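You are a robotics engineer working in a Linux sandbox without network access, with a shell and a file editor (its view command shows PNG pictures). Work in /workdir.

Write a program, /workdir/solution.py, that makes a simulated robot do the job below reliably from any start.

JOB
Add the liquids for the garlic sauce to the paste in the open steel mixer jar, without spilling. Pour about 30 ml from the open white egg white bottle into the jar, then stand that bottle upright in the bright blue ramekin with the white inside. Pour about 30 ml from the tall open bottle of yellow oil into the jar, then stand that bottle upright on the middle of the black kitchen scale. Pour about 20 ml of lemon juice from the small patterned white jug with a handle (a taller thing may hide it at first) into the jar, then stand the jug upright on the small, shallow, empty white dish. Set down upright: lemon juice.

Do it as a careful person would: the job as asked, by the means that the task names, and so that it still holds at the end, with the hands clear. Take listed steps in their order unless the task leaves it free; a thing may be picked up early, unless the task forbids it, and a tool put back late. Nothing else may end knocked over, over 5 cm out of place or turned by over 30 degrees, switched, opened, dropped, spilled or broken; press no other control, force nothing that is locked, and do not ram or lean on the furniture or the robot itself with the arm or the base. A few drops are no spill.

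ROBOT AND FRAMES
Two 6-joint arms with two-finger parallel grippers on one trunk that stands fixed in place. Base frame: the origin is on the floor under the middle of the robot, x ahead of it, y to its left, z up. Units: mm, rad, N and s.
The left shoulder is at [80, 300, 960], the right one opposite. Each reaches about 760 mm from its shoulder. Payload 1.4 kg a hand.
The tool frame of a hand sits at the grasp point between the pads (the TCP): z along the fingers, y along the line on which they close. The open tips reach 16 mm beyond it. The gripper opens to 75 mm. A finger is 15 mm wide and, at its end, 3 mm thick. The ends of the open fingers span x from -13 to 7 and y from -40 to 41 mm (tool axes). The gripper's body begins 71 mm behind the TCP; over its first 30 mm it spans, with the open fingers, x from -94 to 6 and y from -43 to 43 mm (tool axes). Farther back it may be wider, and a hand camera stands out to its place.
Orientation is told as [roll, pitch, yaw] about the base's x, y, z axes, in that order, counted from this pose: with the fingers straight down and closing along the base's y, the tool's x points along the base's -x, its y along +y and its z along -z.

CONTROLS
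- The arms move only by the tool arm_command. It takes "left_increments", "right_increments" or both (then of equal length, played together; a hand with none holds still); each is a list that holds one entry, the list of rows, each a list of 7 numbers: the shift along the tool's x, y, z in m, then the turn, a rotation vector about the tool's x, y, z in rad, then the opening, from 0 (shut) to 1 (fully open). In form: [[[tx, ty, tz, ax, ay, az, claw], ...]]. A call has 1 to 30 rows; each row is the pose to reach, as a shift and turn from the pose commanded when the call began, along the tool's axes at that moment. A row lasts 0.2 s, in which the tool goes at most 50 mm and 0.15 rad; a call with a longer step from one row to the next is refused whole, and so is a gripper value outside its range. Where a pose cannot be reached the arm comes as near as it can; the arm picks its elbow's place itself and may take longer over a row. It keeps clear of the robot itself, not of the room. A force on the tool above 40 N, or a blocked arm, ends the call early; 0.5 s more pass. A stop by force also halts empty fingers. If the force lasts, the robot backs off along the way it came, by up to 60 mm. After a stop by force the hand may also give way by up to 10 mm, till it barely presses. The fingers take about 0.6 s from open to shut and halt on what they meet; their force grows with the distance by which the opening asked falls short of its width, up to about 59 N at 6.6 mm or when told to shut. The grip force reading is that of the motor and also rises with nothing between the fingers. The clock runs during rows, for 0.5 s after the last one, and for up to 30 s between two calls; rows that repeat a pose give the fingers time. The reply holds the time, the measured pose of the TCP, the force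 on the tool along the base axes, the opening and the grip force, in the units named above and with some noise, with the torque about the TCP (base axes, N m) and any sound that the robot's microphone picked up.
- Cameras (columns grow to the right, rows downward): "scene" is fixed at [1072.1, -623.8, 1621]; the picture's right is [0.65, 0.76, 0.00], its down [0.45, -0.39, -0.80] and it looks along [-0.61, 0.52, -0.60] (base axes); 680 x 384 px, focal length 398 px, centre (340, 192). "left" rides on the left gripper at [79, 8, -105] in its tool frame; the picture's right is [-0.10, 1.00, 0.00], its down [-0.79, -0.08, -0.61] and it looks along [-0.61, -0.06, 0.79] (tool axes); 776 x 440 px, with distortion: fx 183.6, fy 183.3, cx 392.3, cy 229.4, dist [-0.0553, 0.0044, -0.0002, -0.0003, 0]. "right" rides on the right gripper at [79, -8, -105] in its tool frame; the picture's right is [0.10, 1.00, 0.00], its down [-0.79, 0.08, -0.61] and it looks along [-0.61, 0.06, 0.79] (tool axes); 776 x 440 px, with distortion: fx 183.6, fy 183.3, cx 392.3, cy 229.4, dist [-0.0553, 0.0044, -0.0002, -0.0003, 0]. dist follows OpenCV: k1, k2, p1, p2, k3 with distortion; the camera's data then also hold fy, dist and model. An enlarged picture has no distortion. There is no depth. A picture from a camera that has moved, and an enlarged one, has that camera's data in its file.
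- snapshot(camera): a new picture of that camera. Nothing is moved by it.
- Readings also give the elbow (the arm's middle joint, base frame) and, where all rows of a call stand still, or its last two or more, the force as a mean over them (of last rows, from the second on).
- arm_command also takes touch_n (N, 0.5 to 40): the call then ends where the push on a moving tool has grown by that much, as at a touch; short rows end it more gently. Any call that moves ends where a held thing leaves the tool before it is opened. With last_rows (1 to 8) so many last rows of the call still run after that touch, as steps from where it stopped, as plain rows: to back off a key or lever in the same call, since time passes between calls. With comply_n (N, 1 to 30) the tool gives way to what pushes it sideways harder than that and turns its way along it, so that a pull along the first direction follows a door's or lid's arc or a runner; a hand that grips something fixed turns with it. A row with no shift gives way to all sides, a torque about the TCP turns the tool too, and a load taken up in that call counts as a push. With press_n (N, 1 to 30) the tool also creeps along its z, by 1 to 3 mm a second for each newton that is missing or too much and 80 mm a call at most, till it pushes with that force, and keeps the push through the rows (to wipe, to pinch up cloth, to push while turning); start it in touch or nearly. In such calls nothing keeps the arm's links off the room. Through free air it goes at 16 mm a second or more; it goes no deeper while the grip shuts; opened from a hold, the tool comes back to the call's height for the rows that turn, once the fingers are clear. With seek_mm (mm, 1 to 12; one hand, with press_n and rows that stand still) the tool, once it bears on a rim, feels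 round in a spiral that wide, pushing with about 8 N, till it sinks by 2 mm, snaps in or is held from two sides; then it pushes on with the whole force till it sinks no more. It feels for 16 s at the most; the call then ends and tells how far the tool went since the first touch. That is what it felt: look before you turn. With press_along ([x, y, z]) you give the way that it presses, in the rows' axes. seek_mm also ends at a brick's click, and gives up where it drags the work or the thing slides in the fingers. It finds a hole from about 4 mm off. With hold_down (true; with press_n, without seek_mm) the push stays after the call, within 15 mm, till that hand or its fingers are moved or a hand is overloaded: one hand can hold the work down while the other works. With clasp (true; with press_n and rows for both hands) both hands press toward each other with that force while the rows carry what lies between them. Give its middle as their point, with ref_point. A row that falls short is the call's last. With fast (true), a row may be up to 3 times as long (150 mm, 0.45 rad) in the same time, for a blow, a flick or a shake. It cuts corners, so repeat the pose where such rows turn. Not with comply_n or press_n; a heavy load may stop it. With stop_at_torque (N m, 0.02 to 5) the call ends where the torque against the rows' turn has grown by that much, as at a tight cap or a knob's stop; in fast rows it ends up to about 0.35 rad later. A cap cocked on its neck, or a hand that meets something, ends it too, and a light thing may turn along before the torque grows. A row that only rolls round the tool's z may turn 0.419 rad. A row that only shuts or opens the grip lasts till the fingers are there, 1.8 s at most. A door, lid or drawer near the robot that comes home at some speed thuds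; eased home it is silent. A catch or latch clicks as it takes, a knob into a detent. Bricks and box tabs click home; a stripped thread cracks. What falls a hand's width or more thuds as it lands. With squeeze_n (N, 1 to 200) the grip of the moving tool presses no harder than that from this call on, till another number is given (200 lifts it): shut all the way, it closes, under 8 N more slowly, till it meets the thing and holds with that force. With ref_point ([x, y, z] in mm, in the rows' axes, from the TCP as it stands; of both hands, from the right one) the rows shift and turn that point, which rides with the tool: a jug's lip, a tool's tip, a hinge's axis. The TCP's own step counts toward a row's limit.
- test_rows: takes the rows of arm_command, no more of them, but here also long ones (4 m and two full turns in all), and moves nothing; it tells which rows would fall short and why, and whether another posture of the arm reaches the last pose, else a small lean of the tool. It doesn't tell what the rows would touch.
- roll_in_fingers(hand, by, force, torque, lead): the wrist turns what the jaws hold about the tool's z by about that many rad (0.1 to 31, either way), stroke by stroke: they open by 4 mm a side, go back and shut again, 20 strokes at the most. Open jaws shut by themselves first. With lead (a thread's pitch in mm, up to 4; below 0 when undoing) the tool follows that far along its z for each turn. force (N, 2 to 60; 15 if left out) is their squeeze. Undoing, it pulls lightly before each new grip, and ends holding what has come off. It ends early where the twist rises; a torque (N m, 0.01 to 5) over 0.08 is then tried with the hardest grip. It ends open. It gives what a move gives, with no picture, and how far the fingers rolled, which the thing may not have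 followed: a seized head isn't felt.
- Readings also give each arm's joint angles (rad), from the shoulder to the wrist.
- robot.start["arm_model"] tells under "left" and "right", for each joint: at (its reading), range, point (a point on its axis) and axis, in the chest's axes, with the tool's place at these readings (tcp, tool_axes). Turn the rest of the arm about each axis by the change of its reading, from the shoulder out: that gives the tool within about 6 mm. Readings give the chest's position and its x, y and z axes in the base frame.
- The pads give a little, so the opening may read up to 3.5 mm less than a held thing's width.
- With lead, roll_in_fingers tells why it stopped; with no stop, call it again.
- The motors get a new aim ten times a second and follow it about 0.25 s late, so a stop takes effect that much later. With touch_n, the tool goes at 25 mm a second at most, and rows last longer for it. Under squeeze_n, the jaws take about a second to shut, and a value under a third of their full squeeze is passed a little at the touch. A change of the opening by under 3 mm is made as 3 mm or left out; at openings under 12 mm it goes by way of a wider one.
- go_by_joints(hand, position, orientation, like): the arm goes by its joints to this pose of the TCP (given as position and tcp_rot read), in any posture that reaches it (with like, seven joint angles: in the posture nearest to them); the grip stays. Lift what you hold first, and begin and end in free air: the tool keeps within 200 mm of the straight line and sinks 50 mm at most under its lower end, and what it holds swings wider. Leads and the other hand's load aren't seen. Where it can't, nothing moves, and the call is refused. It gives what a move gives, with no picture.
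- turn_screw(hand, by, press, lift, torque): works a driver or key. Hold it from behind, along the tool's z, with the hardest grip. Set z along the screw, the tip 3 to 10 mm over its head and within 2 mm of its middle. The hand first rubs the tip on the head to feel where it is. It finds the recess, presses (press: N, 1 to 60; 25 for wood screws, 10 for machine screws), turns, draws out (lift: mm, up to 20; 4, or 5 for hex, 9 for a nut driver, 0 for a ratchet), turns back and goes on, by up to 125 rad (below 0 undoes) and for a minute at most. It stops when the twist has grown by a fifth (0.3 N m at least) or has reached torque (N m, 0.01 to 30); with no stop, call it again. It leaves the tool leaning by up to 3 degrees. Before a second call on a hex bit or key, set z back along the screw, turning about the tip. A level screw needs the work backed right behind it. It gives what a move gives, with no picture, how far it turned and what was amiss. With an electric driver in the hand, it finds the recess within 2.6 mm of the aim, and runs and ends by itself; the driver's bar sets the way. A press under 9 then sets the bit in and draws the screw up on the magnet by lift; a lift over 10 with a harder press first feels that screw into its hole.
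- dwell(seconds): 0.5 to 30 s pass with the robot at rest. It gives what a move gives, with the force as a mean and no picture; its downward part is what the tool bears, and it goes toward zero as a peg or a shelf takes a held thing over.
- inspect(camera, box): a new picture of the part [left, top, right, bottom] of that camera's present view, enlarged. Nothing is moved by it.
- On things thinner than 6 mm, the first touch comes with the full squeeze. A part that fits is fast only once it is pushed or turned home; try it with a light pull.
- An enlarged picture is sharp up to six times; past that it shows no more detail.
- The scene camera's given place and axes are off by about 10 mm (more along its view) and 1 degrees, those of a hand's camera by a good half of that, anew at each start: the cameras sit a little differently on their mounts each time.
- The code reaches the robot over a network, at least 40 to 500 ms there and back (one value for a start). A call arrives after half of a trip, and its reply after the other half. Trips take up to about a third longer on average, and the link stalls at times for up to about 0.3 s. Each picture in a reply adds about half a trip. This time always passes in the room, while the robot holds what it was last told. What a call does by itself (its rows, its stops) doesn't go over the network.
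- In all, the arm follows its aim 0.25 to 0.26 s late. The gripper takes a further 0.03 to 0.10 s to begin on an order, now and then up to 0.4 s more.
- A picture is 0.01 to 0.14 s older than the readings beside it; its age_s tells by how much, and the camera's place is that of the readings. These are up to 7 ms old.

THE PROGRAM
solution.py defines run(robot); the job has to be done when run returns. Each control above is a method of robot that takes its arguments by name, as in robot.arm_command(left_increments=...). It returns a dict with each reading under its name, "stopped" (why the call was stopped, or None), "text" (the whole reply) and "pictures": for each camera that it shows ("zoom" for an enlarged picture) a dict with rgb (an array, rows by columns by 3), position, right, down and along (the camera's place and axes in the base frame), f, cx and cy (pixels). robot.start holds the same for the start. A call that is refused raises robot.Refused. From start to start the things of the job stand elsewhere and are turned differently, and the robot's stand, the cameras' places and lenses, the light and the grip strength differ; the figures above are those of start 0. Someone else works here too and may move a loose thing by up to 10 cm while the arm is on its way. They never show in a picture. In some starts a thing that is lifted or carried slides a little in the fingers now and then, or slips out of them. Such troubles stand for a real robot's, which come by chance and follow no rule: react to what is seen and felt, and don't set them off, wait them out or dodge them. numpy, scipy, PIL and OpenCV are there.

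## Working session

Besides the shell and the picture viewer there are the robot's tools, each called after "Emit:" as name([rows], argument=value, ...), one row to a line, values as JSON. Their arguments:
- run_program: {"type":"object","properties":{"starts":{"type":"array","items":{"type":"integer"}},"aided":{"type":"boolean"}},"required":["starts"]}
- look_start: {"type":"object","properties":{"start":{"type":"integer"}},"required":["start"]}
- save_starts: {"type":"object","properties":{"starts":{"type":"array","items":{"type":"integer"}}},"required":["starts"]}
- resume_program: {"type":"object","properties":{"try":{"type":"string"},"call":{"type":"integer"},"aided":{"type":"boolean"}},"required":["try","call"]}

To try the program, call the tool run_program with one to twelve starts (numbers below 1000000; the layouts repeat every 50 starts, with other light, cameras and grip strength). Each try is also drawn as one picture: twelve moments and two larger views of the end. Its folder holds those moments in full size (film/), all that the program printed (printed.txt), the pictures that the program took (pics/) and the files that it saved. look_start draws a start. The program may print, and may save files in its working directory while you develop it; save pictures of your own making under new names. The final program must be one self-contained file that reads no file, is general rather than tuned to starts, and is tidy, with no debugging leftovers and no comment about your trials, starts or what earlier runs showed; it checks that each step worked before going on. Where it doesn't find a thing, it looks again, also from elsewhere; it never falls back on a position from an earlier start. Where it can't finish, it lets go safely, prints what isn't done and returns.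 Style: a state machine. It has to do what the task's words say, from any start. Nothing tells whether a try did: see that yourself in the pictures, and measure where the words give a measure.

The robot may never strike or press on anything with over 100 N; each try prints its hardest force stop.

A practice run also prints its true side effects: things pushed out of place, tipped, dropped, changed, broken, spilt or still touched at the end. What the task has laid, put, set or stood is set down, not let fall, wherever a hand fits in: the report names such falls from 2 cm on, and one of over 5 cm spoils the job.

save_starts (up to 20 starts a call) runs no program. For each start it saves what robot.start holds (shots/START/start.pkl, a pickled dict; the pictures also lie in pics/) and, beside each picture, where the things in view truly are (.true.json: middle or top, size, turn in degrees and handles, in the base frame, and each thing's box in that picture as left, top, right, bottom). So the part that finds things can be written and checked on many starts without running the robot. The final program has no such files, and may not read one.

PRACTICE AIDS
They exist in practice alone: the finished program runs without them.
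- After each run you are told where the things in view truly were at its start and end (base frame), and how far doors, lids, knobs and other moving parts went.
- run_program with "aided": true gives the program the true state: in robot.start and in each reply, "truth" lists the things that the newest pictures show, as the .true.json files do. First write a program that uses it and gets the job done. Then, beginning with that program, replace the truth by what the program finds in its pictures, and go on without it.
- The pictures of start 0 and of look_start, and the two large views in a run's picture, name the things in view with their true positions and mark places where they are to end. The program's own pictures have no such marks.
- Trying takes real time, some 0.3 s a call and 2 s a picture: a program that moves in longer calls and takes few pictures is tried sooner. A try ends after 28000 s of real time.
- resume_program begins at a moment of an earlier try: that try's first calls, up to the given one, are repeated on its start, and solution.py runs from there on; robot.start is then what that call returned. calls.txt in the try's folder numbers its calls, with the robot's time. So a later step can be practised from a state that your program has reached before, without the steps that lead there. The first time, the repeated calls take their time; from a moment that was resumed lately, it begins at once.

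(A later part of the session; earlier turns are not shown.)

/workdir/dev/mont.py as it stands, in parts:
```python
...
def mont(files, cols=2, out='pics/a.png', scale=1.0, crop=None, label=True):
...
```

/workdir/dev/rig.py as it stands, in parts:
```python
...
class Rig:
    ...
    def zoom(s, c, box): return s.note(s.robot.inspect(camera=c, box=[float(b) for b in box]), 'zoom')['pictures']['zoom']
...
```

```bash
cd /workdir; cat dev/kin.py; cat dev/rig.py; cat dev/mont.py; cat solution.py
```

```text
import math
import numpy as np
from scipy.spatial.transform import Rotation as Rot

R_DOWN = np.diag([-1.0, 1.0, -1.0])
UP = np.array([0.0, 0.0, 1.0])
SIDE = {'left': 1.0, 'right': -1.0}
UPPER, FORE, FORE_BEND, WRIST, HAND, HAND_X = 264.0, 252.2, 0.2402, 74.0, 166.4, 44.0
LIMITS = np.array([[-2.583, 3.019], [-1.536, 2.059], [0.035, 3.054], [-1.536, 1.536], [0.035, 3.107], [-2.059, 2.059]])

def rot(axis, angle):
    angle = np.asarray(angle, float)
    a = np.asarray(axis, float)
    K = np.array([[0, -a[2], a[1]], [a[2], 0, -a[0]], [-a[1], a[0], 0]])
    s, c = np.sin(angle)[..., None, None], np.cos(angle)[..., None, None]
    return np.eye(3) + s * K + (1 - c) * (K @ K)

def pose(R=None, p=(0, 0, 0)):
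    R = np.eye(3) if R is None else np.asarray(R)
    p = np.asarray(p, float)
    T = np.zeros(np.broadcast_shapes(R.shape[:-2], p.shape[:-1]) + (4, 4))
    T[..., :3, :3] = R; T[..., :3, 3] = p; T[..., 3, 3] = 1
    return T

def inv(T):
    Rt = np.swapaxes(T[..., :3, :3], -1, -2)
    return pose(Rt, -(Rt @ T[..., :3, 3:])[..., 0])

def apply(T, pts):
    return np.asarray(pts, float) @ np.swapaxes(T[..., :3, :3], -1, -2) + (T[..., None, :3, 3] if np.ndim(pts) > 1 else T[..., :3, 3])

X, Y, Z = np.eye(3)

def fk(hand, q, links=False):
    q = np.asarray(q, float); s = SIDE[hand]
    yaw = rot(Z, -s * q[..., 0])
    base = np.array([60.0, 300.0 * s, 960.0])
    def ray(a): return (yaw @ np.stack([np.sin(a), 0 * a, np.cos(a)], -1)[..., None])[..., 0]
    sh = base + 20 * yaw[..., :, 0]
    el = sh + UPPER * ray(q[..., 1])
    wr = el + FORE * ray(q[..., 1] + q[..., 2] - FORE_BEND)
    tot = q[..., 1] + q[..., 2] + q[..., 3]
    ce = wr + WRIST * ray(tot)
    R5 = yaw @ rot(Y, tot)
    R = R5 @ rot(X, -s * (q[..., 4] - np.pi / 2)) @ rot(Z, -s * q[..., 5])
    T = pose(R, ce + HAND * R[..., :, 2] + HAND_X * R[..., :, 0])
    return (T, sh, el, wr, ce, R5) if links else T

def ik(hand, T):
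    s = SIDE[hand]
    R = T[..., :3, :3]
    ce = T[..., :3, 3] - HAND * R[..., :, 2] - HAND_X * R[..., :, 0] - np.array([60.0, 300.0 * s, 960.0])
    az = np.arctan2(ce[..., 1], ce[..., 0])
    M = rot(Z, -az) @ R
    side = np.arcsin(np.clip(-M[..., 1, 2], -1, 1))
    tot = np.arctan2(M[..., 0, 2], M[..., 2, 2])
    tot = (tot + 0.8) % (2 * np.pi) - 0.8
    roll = np.arctan2(M[..., 1, 0], M[..., 1, 1])
    r = np.hypot(ce[..., 0], ce[..., 1]) - 20 - WRIST * np.sin(tot)
    h = ce[..., 2] - WRIST * np.cos(tot)
    d = np.hypot(r, h)
    c = (d * d - UPPER ** 2 - FORE ** 2) / (2 * UPPER * FORE)
    bend = np.arccos(np.clip(c, -1, 1))
    q2 = np.arctan2(r, h) - np.arctan2(FORE * np.sin(bend), UPPER + FORE * np.cos(bend))
    q3 = bend + FORE_BEND
    q = np.stack([-s * az, q2, q3, tot - q2 - q3, np.pi / 2 - s * side, -s * roll], -1)
    margin = np.minimum(np.minimum(q - LIMITS[:, 0], LIMITS[:, 1] - q).min(-1), np.where(c < 1, bend - 0.25, -0.25 - (c - 1)))
    return q, margin

def to_rpy(R): return Rot.from_matrix(R @ R_DOWN).as_euler('xyz')
def from_rpy(a): return Rot.from_euler('xyz', a).as_matrix() @ R_DOWN
def heading(az, dip, roll=0.0):
    return rot(Z, az) @ rot(Y, np.pi / 2 + np.asarray(dip)) @ rot(Z, roll)
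from kin import *
import pickle, cv2
np.set_printoptions(precision=3, suppress=True, linewidth=160)

def between(A, B, n=20):
    u = np.linspace(0, 1, n)
    rv = Rot.from_matrix(A[:3, :3].T @ B[:3, :3]).as_rotvec()
    return pose(A[:3, :3] @ Rot.from_rotvec(u[:, None] * rv).as_matrix(), A[:3, 3] + u[:, None] * (B[:3, 3] - A[:3, 3]))

def resample(path, speed, turn):
    path = np.asarray(path)
    rel = inv(path[:-1]) @ path[1:]
    rv = Rot.from_matrix(rel[:, :3, :3]).as_rotvec()
    dt = np.maximum(np.linalg.norm(rel[:, :3, 3], axis=1) / speed, np.linalg.norm(rv, axis=1) / turn) + 1e-9
    s = np.r_[0, np.cumsum(dt)]
    n = max(1, int(np.ceil(s[-1] / 0.2)))
    n += min(n, 3)
    w = np.minimum(1, np.minimum(np.arange(1, n + 1), np.arange(n, 0, -1)) / 4)
    at = np.cumsum(w) / w.sum() * s[-1]
    i = np.clip(np.searchsorted(s, at) - 1, 0, len(dt) - 1)
    u = ((at - s[i]) / dt[i])[:, None]
    return path[i] @ pose(Rot.from_rotvec(rv[i] * u).as_matrix(), rel[i, :3, 3] * u)

class Rig:
    def __init__(s, robot):
        s.robot = robot; s.last = dict(robot.start); s.log = []
        s.truth = robot.start.get('truth')
        s.cmd = {h: s.read(h) for h in SIDE}
        s.grip = {h: 1.0 if s.last[h + '_gripper_width'] > 70 else 0.0 for h in SIDE}
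    def q(s, h): return np.delete(s.last[h + '_joint angles'], 2)
    def read(s, h): return pose(from_rpy(s.last[h + '_tcp_rot']), s.last[h + '_position'])
    def note(s, r, tag=''):
        s.last.update(r)
        if r.get('truth'): s.truth = r['truth']
        s.log.append(dict(tag=tag, cmd={h: s.cmd[h].copy() for h in SIDE}, r={k: (v if k != 'pictures' else {c: {a: b for a, b in p.items() if a != 'rgb'} for c, p in v.items()}) for k, v in r.items() if k != 'text'}))
        return r
    def thing(s, name): return [t for t in s.truth if t['name'] == name][0]
    def rows(s, h, poses, grip=None, **kw):
        if grip is not None: s.grip[h] = grip
        for k in range(0, len(poses), 30):
            part = np.asarray(poses[k:k + 30]); rel = inv(s.cmd[h]) @ part
            rows = np.c_[rel[:, :3, 3] / 1000, Rot.from_matrix(rel[:, :3, :3]).as_rotvec(), np.full(len(rel), s.grip[h])]
            r = s.robot.arm_command(**{h + '_increments': [rows.tolist()]}, **kw)
            s.cmd[h] = part[-1].copy(); s.note(r, 'move')
            if r['stopped']:
                print('STOPPED', r['stopped']); s.cmd[h] = s.read(h); break
        return r
    def follow(s, h, path, speed=150, turn=0.55, **kw): return s.rows(h, resample(np.concatenate([s.cmd[h][None], path]), speed, turn), **kw)
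    def line(s, h, T, **kw): return s.follow(h, between(s.cmd[h], T), **kw)
    def joints(s, h, T, **kw):
        qa, qb = ik(h, s.cmd[h])[0], ik(h, T)
        if qb[1] < 0: print('IK margin', qb)
        return s.follow(h, fk(h, np.linspace(qa, qb[0], 40)), **kw)
    def shift(s, h, d, **kw): return s.line(h, pose(None, d) @ s.cmd[h], **kw)
    def err(s, h):
        E = s.read(h)
        return E[:3, 3] - s.cmd[h][:3, 3], np.degrees(Rot.from_matrix(E[:3, :3] @ s.cmd[h][:3, :3].T).as_rotvec()), np.degrees(s.q(h) - ik(h, s.cmd[h])[0])
    def snap(s, c): return s.note(s.robot.snapshot(camera=c), 'snap')['pictures'][c]
    def zoom(s, c, box): return s.note(s.robot.inspect(camera=c, box=[float(b) for b in box]), 'zoom')['pictures']['zoom']
    def zoom_at(s, c, pic, p, half):
        u, v = project(pic, np.array([p], float))[0]
        r = half * pic['f'] / np.linalg.norm(np.array(p) - pic['position'])
        H, W = pic['rgb'].shape[:2]
        return s.zoom(c, [max(0, u - r), max(0, v - r), min(W, u + r), min(H, v + r)])
    def save(s, name='log.pkl'): pickle.dump(s.log, open(name, 'wb'))

def project(pic, P):
    C = (np.asarray(P) - pic['position']) @ np.array([pic['right'], pic['down'], pic['along']]).T
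    x, y = C[..., 0] / C[..., 2], C[..., 1] / C[..., 2]
    if pic.get('dist') is not None:
        k1, k2, p1, p2, k3 = pic['dist']; r2 = x * x + y * y; g = 1 + r2 * (k1 + r2 * (k2 + r2 * k3))
        x, y = x * g + 2 * p1 * x * y + p2 * (r2 + 2 * x * x), y * g + p1 * (r2 + 2 * y * y) + 2 * p2 * x * y
    return np.stack([pic['cx'] + pic['f'] * x, pic['cy'] + pic.get('fy', pic['f']) * y], -1)

D = np.radians
def settle(g, h, T, n=2, quiet=True):
    for i in range(n):
        E = g.read(h); d = T[:3, 3] - E[:3, 3]; dR = T[:3, :3] @ E[:3, :3].T
        g.line(h, pose(dR @ g.cmd[h][:3, :3], g.cmd[h][:3, 3] + d))
def hold(g, h, n=3, **kw): return g.rows(h, [g.cmd[h]] * n, **kw)
def tilted(G, lip, az, spin, tilt, H, r):
    """tool pose for a vessel (grasp G in its frame) tipped by tilt toward azimuth az; spin = azimuth of the lip in the vessel frame"""
    R = rot(Z, az) @ rot(Y, tilt) @ rot(Z, -spin)
    return pose(R, np.asarray(lip) - R @ np.array([r * np.cos(spin), r * np.sin(spin), H])) @ G
def cam_tool(h, at, target, down=0.0):
    d = np.asarray(target, float) - at
    R = heading(np.arctan2(d[1], d[0]), np.arctan2(-d[2], np.hypot(d[0], d[1])) + down)
    return pose(R, np.asarray(at) - R @ [79, 8 * SIDE[h], -105])
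def show(g, name):
    t = [t for t in g.truth if t['name'] == name]
    return {k: t[0][k] for k in ('centre', 'tilt', 'yaw', 'foot_top_z', 'size')} if t else None

def restore(g, run):
    import glob
    log = pickle.load(open(glob.glob(f'/workdir/runs/{run}*')[0] + '/log.pkl', 'rb'))
    for e in log:
        if abs(e['r'].get('t', -9) - g.robot.start['t']) < 0.25:
            g.cmd = {h: e['cmd'][h].copy() for h in SIDE}; return
    print('no such moment')
def bias(g, h, T):
    dp = g.cmd[h][:3, 3] - T[:3, 3]; dR = g.cmd[h][:3, :3] @ T[:3, :3].T
    return lambda A: pose(dR @ A[:3, :3], A[:3, 3] + dp)
def goto(g, h, T, n=1, **kw):
    g.line(h, bias(g, h, g.read(h))(T), **kw); settle(g, h, T, n)
def put(g, h, GB, at, yaw=0.0, back=70, up=80):
    S = pose(rot(Z, yaw), at) @ GB
    goto(g, h, pose(None, [0, 0, 25]) @ S)
    g.line(h, pose(None, [0, 0, 2]) @ S, speed=40); hold(g, h, 6, grip=1.0)
    g.line(h, g.cmd[h] @ pose(None, [0, 0, -back]))
    if up: g.shift(h, [0, 0, up])
def pick(g, h, GB, at, yaw=0.0, back=90, up=70):
    G = pose(rot(Z, yaw), at) @ GB
    goto(g, h, G @ pose(None, [0, 0, -back])); goto(g, h, G, 2)
    r = hold(g, h, 6, grip=0.0); print('grip', r[h + '_gripper_width'], r[h + '_finger_force'])
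    g.shift(h, [0, 0, up])

def sweep(g, h, dq, offs, rows=3):
    """visit joint offsets offs*dq round the present command; gives rows of (direction, read - commanded joints, force, torque)"""
    q0 = ik(h, g.cmd[h])[0]; out = []; prev = 0
    for o in offs:
        path = fk(h, q0 + np.outer(np.r_[np.linspace(prev, o, rows + 1)[1:], o], dq))
        r = g.rows(h, path)
        out.append(np.r_[np.sign(o - prev), np.degrees(g.q(h) - q0 - o * np.array(dq)), r[h + '_ft_force'], r[h + '_torque']]); prev = o
    return np.array(out)

def cam_of(h, T):
    s = SIDE[h]
    A = np.array([[-0.10 * s, 1.0, 0.0], [-0.79, -0.08 * s, -0.61], [-0.61, -0.06 * s, 0.79]]); u, _, v = np.linalg.svd(A); A = u @ v
    return T @ pose(A.T, [79, 8 * s, -105])
import sys, glob, numpy as np, cv2
def mont(files, cols=2, out='pics/a.png', scale=1.0, crop=None, label=True):
    ims=[cv2.imread(f) if isinstance(f,str) else f for f in files]
    if crop: ims=[i[crop[1]:crop[3],crop[0]:crop[2]] for i in ims]
    if scale!=1: ims=[cv2.resize(i,None,fx=scale,fy=scale,interpolation=cv2.INTER_AREA if scale<1 else cv2.INTER_CUBIC) for i in ims]
    H=max(i.shape[0] for i in ims); W=max(i.shape[1] for i in ims)
    rows=(len(ims)+cols-1)//cols
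    M=np.zeros((rows*H,cols*W,3),np.uint8)
    for k,i in enumerate(ims):
        y,x=k//cols*H,k%cols*W
        M[y:y+i.shape[0],x:x+i.shape[1]]=i
        if label and isinstance(files[k],str): cv2.putText(M,files[k].split('/')[-1][:-4][:9],(x+2,y+12),0,0.4,(0,255,255),1)
    cv2.imwrite(out,M)
if __name__=='__main__':
    run=sorted(glob.glob(f'runs/{sys.argv[1]}*'))[-1]
    ids=[]
    for a in sys.argv[2].split(','):
        if '-' in a:
            p=a.split('-'); ids+=range(int(p[0]),int(p[1])+1,int(p[2]) if len(p)>2 else 1)
        else: ids.append(int(a))
    files=[f for i in ids for f in sorted(glob.glob(f'{run}/pics/{i:03d}_*.png'))]
    mont(files,int(sys.argv[3]) if len(sys.argv)>3 else 2,scale=float(sys.argv[4]) if len(sys.argv)>4 else 1,crop=eval(sys.argv[5]) if len(sys.argv)>5 else None)
import sys, os, time; sys.path.insert(0, '/workdir/dev')
from rig import *
def both(g, goal, speed=200, turn=0.6):
    Q={h:np.linspace(ik(h,g.cmd[h])[0],ik(h,goal[h])[0],40) for h in SIDE}
    n=max(len(resample(fk(h,Q[h]),speed,turn)) for h in SIDE)+1
    u=np.arange(1,n+1)/n; u=0.5*u+0.5*(3*u*u-2*u**3)
    P={h:fk(h,Q[h][0]+u[:,None]*(Q[h][-1]-Q[h][0])) for h in SIDE}
    for k in range(0,n,30):
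        kw={}
        for h in SIDE:
            rel=inv(g.cmd[h])@P[h][k:k+30]
            kw[h+'_increments']=[np.c_[rel[:,:3,3]/1000,Rot.from_matrix(rel[:,:3,:3]).as_rotvec(),np.ones(len(rel))].tolist()]
            g.cmd[h]=P[h][k:k+30][-1]
        g.note(g.robot.arm_command(**kw),'move')
def run(robot):
    t0=time.time(); print('began',time.strftime('%X'))
    g = Rig(robot)
    both(g,{h:pose(heading(0,D(70)),[min(g.cmd[h][0,3],330),g.cmd[h][1,3],1080]) for h in SIDE})
    plan=[(360,300,1150,-10,50,0),(350,380,1130,-30,40,0),(400,230,1170,-20,20,0),(400,250,1190,-15,15,85),(400,250,1190,-15,15,-85),(400,200,1180,5,35,45),(330,330,1060,-25,25,0)]
    for k,(x,y,z,az,dip,roll) in enumerate(plan):
        goal={h:pose(heading(D(az)*s,D(dip),D(roll)*s),[x,y*s,z]) for h,s in SIDE.items()}
        assert all(ik(h,goal[h])[1]>0 for h in SIDE),(k,ik('left',goal['left']))
        both(g,goal)
        for h in SIDE:
            g.snap(h)
            if k==0: g.zoom(h,[200,0,580,215])
            if k==2: g.zoom(h,[230,170,550,350])
        if k==0:
            sc=g.snap('scene')
            for p in ([540,220,950],[560,-20,980],[560,-230,950]): g.zoom_at('scene',sc,p,190)
    g.save(); print(time.time()-t0,time.strftime('%X'))
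```

```bash
cd /workdir; cat shots/0/pics/*scene*.true.json | head -150; ls shots/0 shots/0/pics; ls runs/014_start0 runs/014_start0/pics | head -80
```

```text
{"time_s": 0.0, "things": [{"name": "egg white bottle", "centre": [506.0, 76.0, 969.0], "size": [56.0, 56.0, 138.0], "yaw": -94.0, "tilt": 0, "foot_top_z": [900.0, 1038.0], "box": [394, 163, 416, 212]}, {"name": "steel mixer jar", "centre": [654.0, -20.0, 986.0], "size": [192.0, 160.0, 171.0], "yaw": -180.0, "tilt": 0, "foot_top_z": [900.0, 1071.0], "handles": [[568.0, -20.0, 1003.0]], "box": [393, 179, 471, 271]}, {"name": "ramekin", "centre": [509.0, 238.0, 923.0], "size": [90.0, 88.0, 46.0], "yaw": 171.0, "tilt": 0, "foot_top_z": [900.0, 946.0], "box": [426, 164, 457, 185]}, {"name": "oil bottle", "centre": [620.0, -162.0, 1009.0], "size": [62.0, 62.0, 218.0], "yaw": 151.0, "tilt": 0, "foot_top_z": [900.0, 1118.0], "box": [356, 197, 385, 281]}, {"name": "kitchen scale pan", "top": [598.0, -350.0, 918.0], "size": [146.0, 140.0], "yaw": -90.0}, {"name": "lemon juice jug", "centre": [730.0, -225.0, 940.0], "size": [92.0, 60.0, 80.0], "yaw": -90.0, "tilt": 0, "foot_top_z": [900.0, 980.0], "handles": [[730.0, -267.0, 951.0]], "box": [367, 278, 404, 321]}, {"name": "dip dish", "centre": [494.0, -175.0, 913.0], "size": [95.0, 93.0, 26.0], "yaw": -171.0, "tilt": 0, "foot_top_z": [900.0, 926.0], "box": [313, 225, 350, 254]}, {"name": "kitchen scale tare button", "centre": [494.0, -405.0, 919.0], "handles": [[494.0, -405.0, 921.0]], "moves": "slides", "axis": [0.0, 0.0, -1.0], "now": -0.0, "shut_open": [0.0, 2.0], "box": [248, 284, 256, 291]}, {"name": "kitchen scale", "centre": [580.0, -350.0, 909.0], "size": [170.0, 220.0, 18.0], "yaw": -90.0, "tilt": 0, "foot_top_z": [900.0, 918.0], "box": [238, 255, 353, 356]}, {"name":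 "egg white bottle cap", "centre": [550.0, 350.0, 908.0], "size": [36.0, 36.0, 16.0], "yaw": -90.0, "tilt": 0, "foot_top_z": [900.0, 916.0], "box": [467, 169, 480, 180]}, {"name": "lid clip", "centre": [510.0, 591.0, 918.0], "handles": [[506.0, 590.0, 902.0]], "moves": "turns", "axis": [-0.11, 0.99, 0.0], "pivot": [517.0, 592.0, 925.0], "now": 0.0, "shut_open": [0.0, 95.0]}, {"name": "top drawer", "centre": [689.0, -58.0, 779.0], "handles": [[457.0, -58.0, 794.0]], "moves": "slides", "axis": [-1.0, 0.0, 0.0], "now": 0.0, "shut_open": [0.0, 475.0]}, {"name": "lid clip", "centre": [636.0, 534.0, 918.0], "handles": [[638.0, 530.0, 902.0]], "moves": "turns", "axis": [-0.82, -0.57, 0.0], "pivot": [632.0, 539.0, 925.0], "now": 0.0, "shut_open": [0.0, 95.0], "box": [527, 157, 534, 167]}, {"name": "salt pot", "centre": [750.0, -515.0, 920.0], "size": [56.0, 55.0, 40.0], "yaw": -90.0, "tilt": 0, "foot_top_z": [900.0, 940.0]}, {"name": "domed lid", "centre": [590.0, 600.0, 950.0], "size": [160.0, 160.0, 98.0], "yaw": -90.0, "tilt": 0, "foot_top_z": [901.0, 999.0], "box": [503, 127, 554, 164]}, {"name": "small feed cap", "centre": [590.0, 600.0, 1004.0], "size": [52.0, 52.0, 27.0], "yaw": -90.0, "tilt": 0, "foot_top_z": [991.0, 1018.0], "box": [527, 122, 544, 131]}]}shots/0:
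pics
start.pkl

shots/0/pics:
000_left.json
000_left.png
000_left.true.json
000_right.json
000_right.png
000_right.true.json
000_scene.json
000_scene.png
000_scene.true.json
runs/014_start0:
calls.txt
film
film.png
log.pkl
pics
printed.txt
solution.py

runs/014_start0/pics:
000_left.json
000_left.png
000_right.json
000_right.png
000_scene.json
000_scene.png
003_left.json
003_left.png
004_zoom.json
004_zoom.png
006_right.json
006_right.png
007_zoom.json
007_zoom.png
008_scene.json
008_scene.png
009_zoom.json
009_zoom.png
010_zoom.json
010_zoom.png
011_zoom.json
011_zoom.png
013_left.json
013_left.png
014_right.json
014_right.png
017_left.json
017_left.png
018_zoom.json
018_zoom.png
019_right.json
019_right.png
020_zoom.json
020_zoom.png
022_left.json
022_left.png
023_right.json
023_right.png
026_left.json
026_left.png
027_right.json
027_right.png
030_left.json
030_left.png
031_right.json
031_right.png
033_left.json
033_left.png
034_right.json
034_right.png
```

```bash
cd /workdir; python3 dev/mont.py 014_start0 0,3,4,6,7,8,9,10,11 2 1
```

```text
(no output)
```

View /workdir/pics/a.png

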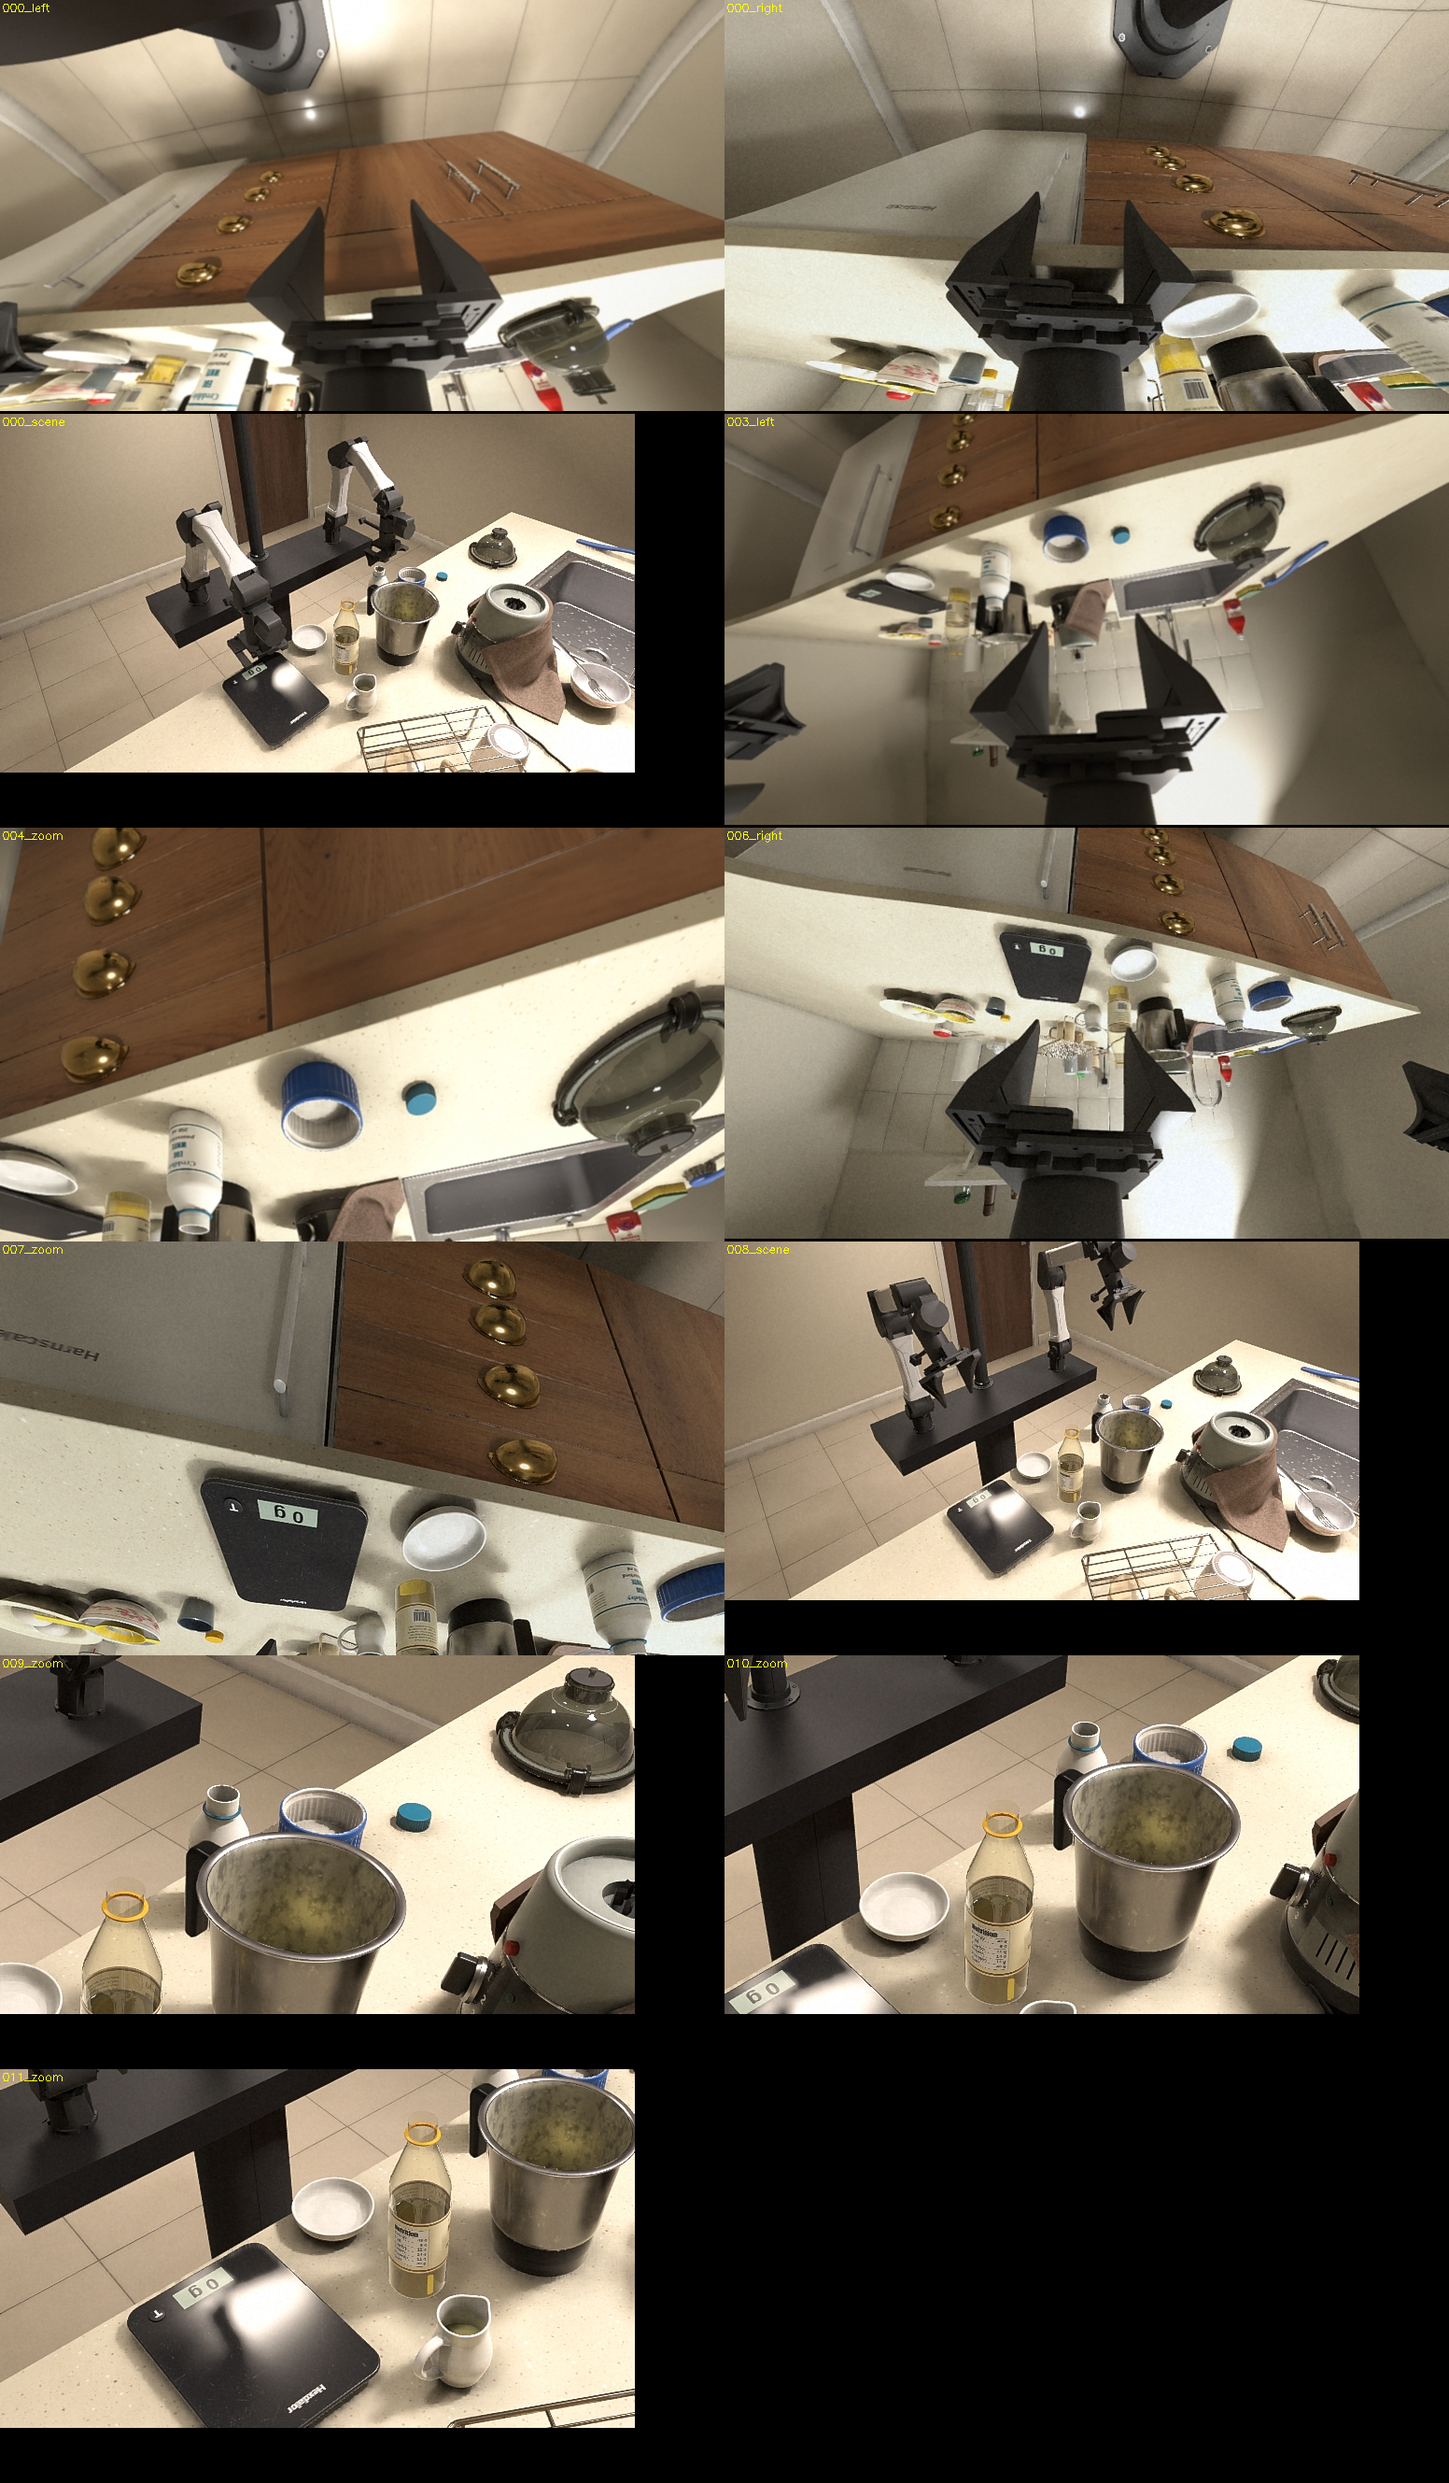

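```bash
cd /workdir; for r in 008 009 011 012 013; do echo $r $(ls runs/${r}_start0/pics/*.png | wc -l); done; cat runs/012_start0/solution.py; cat runs/012_start0/printed.txt | head -40; ls runs/012_start0/pics/*.png | xargs -n1 basename | tr '\n' ' '
```

```text
008 16
009 26
011 7
012 9
013 13
import sys, os, time; sys.path.insert(0, '/workdir/dev')
from rig import *
def run(robot):
    print(robot.start['t'])
    g = Rig(robot); restore(g,'011'); h='right'
    GB=pose(heading(D(0),D(20)),[0,0,85]); lip=[665,-45,1160]
    T=lambda t: tilted(GB,np.array(lip)+[0,-(max(0,70-t))*3,max(0,85-t)*1.5],D(90),D(90),D(t),218,13)
    b=bias(g,h,T(88)); C=lambda t: b(T(t))
    pl=g.snap('left')
    def look():
        p=g.zoom_at('left',pl,[680,-30,955],70)
    g.line(h,C(84),turn=0.1); look()
    for s in (1,2,4,10):
        g.note(robot.dwell(seconds=s)); look()
    g.follow(h,[C(t) for t in np.linspace(84,0,20)],turn=0.4); look()
    put(g,h,GB,[615,-350,918]); look()
    g.zoom('scene',[235,250,355,360])
    g.save()
73.8
064_left.png 066_zoom.png 068_zoom.png 071_zoom.png 073_zoom.png 076_zoom.png 079_zoom.png 087_zoom.png 089_zoom.png 
```

```bash
cd /workdir; cat runs/009_start0/solution.py; cat runs/009_start0/printed.txt | head -40; ls runs/009_start0/pics/*.png | xargs -n1 basename | tr '\n' ' '
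```

```text
import sys, os, time; sys.path.insert(0, '/workdir/dev')
from rig import *
def run(robot):
    g = Rig(robot); restore(g,'008'); h='right'; pl=g.snap('left')
    GB=pose(heading(D(0),D(20)),[0,0,85]); lip=[665,-45,1160]
    T=lambda t: tilted(GB,np.array(lip)+[0,-(max(0,70-t))*3,max(0,85-t)*1.5],D(90),D(90),D(t),218,13)
    goto(g,h,T(84),turn=0.1); b=bias(g,h,T(84)); C=lambda t: b(T(t))
    def look():
        g.zoom_at('left',pl,[665,-45,1115],60)
    def tilt():
        B=g.read(h)@inv(GB); return np.degrees(np.arccos(B[2,2])).round(2)
    look()
    for t in (86,87,88):
        g.line(h,C(t),turn=0.1); print(t,g.last['t'],tilt()); look()
    for k in range(10):
        g.note(robot.dwell(seconds=0.5 if k<6 else 2)); look(); print(g.last['t'],tilt())
    g.line(h,C(89),turn=0.1); print(g.last['t'],tilt()); look()
    for k in range(8):
        g.note(robot.dwell(seconds=0.5 if k<4 else 2)); look(); print(g.last['t'],tilt())
    g.line(h,C(78)); look()
    g.follow(h,[C(t) for t in np.linspace(78,0,20)],turn=0.4)
    put(g,h,GB,[615,-350,918])
    g.zoom('scene',[235,250,355,360])
    g.save()
no such moment
86 60.9 86.24
87 62.0 86.94
88 63.2 87.67
64.4 87.67
65.6 87.67
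66.8 87.67
68.0 87.67
69.3 87.67
70.5 87.67
73.2 87.57
75.9 87.64
78.7 87.64
81.4 87.64
82.5 88.58
83.7 88.58
85.0 88.58
86.2 88.58
87.4 88.53
90.1 88.52
92.9 88.52
95.6 88.5
98.3 88.5
048_left.png 051_zoom.png 054_zoom.png 056_zoom.png 058_zoom.png 060_zoom.png 062_zoom.png 065_zoom.png 067_zoom.png 069_zoom.png 071_zoom.png 074_zoom.png 076_zoom.png 079_zoom.png 081_zoom.png 083_zoom.png 086_zoom.png 088_zoom.png 090_zoom.png 092_zoom.png 095_zoom.png 097_zoom.png 100_zoom.png 102_zoom.png 104_zoom.png 114_zoom.png 
```

```bash
cd /workdir; python3 dev/mont.py 009_start0 51-102 4 0.9 "(130,0,646,440)"
```

```text
(no output)
```

View /workdir/pics/a.png

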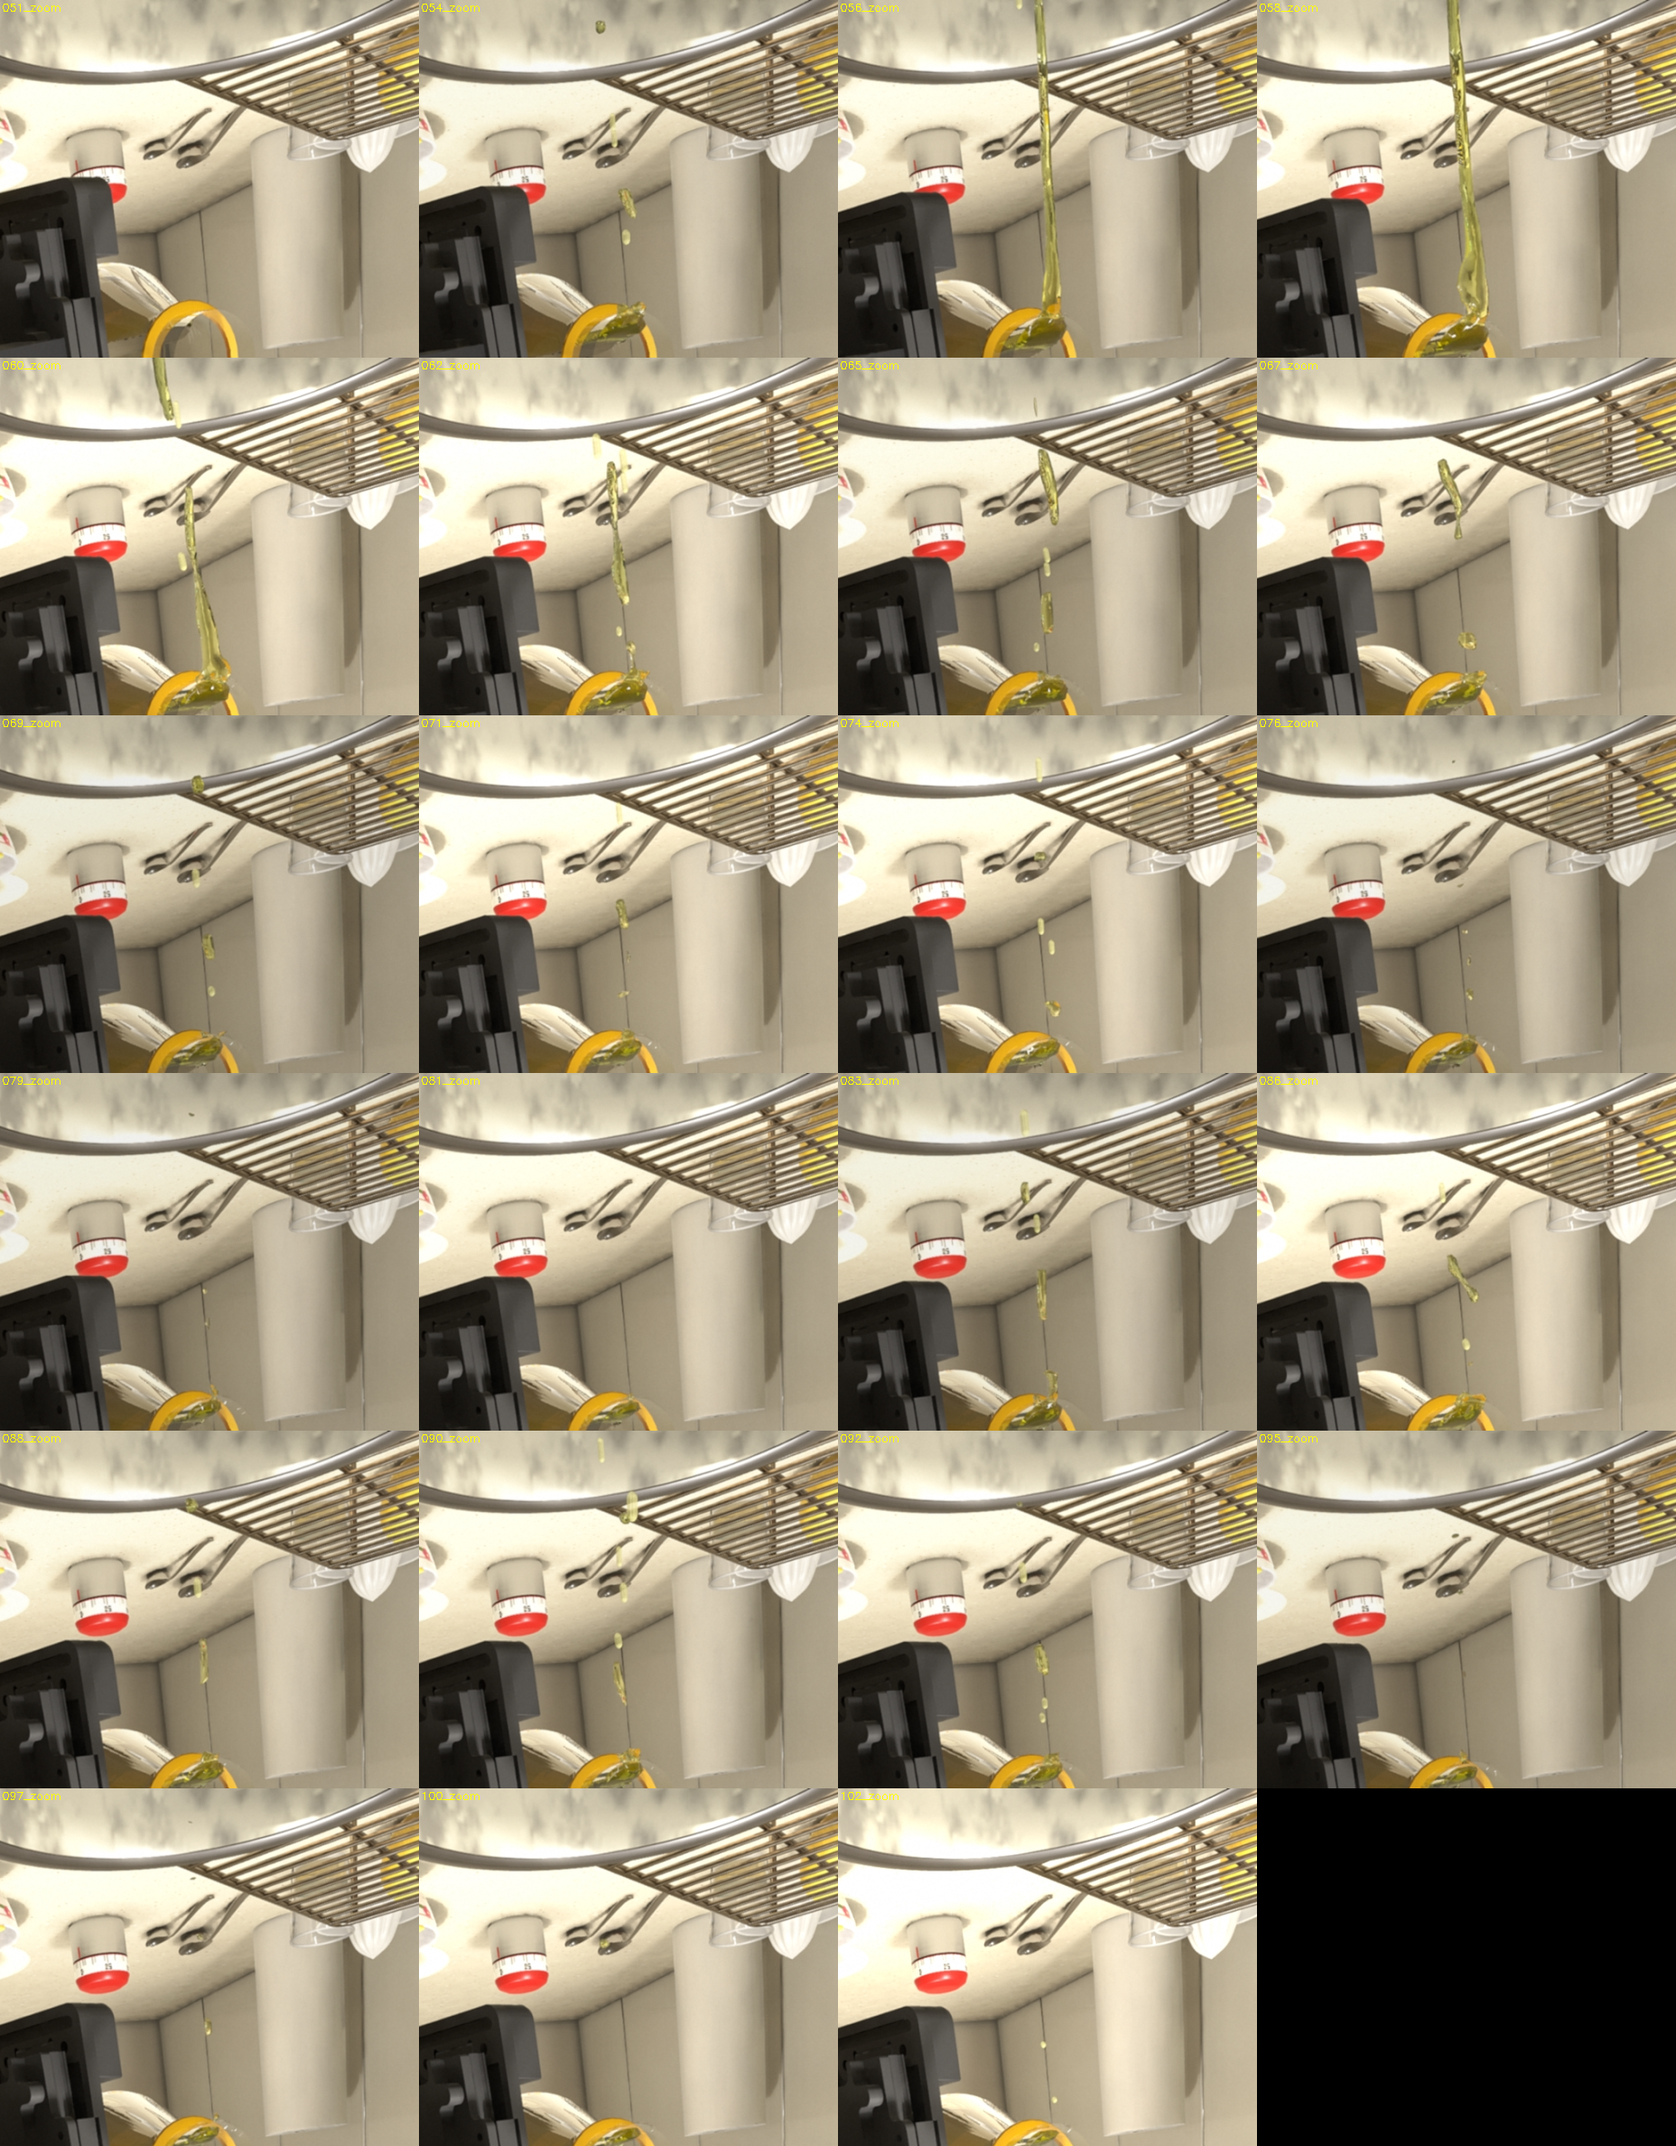

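```bash
cd /workdir; ls runs/005_start0/pics/*.png | xargs -n1 basename | tr '\n' ' '; echo; ls runs/003_start0/pics/*.png | xargs -n1 basename | tr '\n' ' '; cat runs/005_start0/solution.py; python3 - <<'E'
import sys; sys.path.insert(0,'dev')
from mont import mont; import glob
mont(sorted(glob.glob('runs/005_start0/pics/*zoom.png')),2)
E
```

```text
000_left.png 000_right.png 000_scene.png 007_right.png 008_zoom.png 009_zoom.png 010_zoom.png 011_zoom.png 016_left.png 017_zoom.png 018_zoom.png 022_right.png 025_left.png 026_zoom.png 
000_left.png 000_right.png 000_scene.png 001_zoom.png 002_zoom.png 003_zoom.png 004_zoom.png 005_zoom.png 006_zoom.png 007_zoom.png import sys, os, time; sys.path.insert(0, '/workdir/dev')
from rig import *
D=np.radians
def settle(g,h,T,n=2):
    for i in range(n):
        E=g.read(h); d=T[:3,3]-E[:3,3]; dR=T[:3,:3]@E[:3,:3].T
        g.line(h,pose(dR@g.cmd[h][:3,:3],g.cmd[h][:3,3]+d))
        print('   settle',g.read(h)[:3,3]-T[:3,3],np.degrees(Rot.from_matrix(g.read(h)[:3,:3]@T[:3,:3].T).as_rotvec()))
def run(robot):
    g = Rig(robot); sc = robot.start['pictures']['scene']
    for h in SIDE:
        T=g.cmd[h]; g.line(h, pose(heading(0,D(70)),[T[0,3],T[1,3],1040])); print(h, g.err(h))
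    oil = np.array(g.thing('oil bottle')['centre']); egg = np.array(g.thing('egg white bottle')['centre'])
    jug = np.array(g.thing('lemon juice jug')['centre']); jar = np.array(g.thing('steel mixer jar')['centre'])
    G={'right':pose(heading(D(25),D(20)),[oil[0],oil[1],1000]),'left':pose(heading(D(-35),D(25)),[egg[0],egg[1],960])}
    for h in ('right','left'):
        P=G[h]@pose(None,[0,0,-110])
        g.joints(h,P); print(h,g.err(h)); settle(g,h,P)
        p=g.snap(h)
        if h=='right':
            g.zoom_at(h,p,oil,130); g.zoom_at(h,p,jug,60); g.zoom_at(h,p,jar,110)
            g.zoom(h,[300,170,470,300])
        else:
            g.zoom_at(h,p,egg,90); g.zoom(h,[300,170,490,300])
    for h in ('right','left'):
        P=G[h]@pose(None,[0,0,-50])
        g.line(h,g.cmd[h]@pose(None,[0,0,60])); settle(g,h,P,1)
        p=g.snap(h)
    g.zoom('scene',[230,100,500,300])
    g.save()
```

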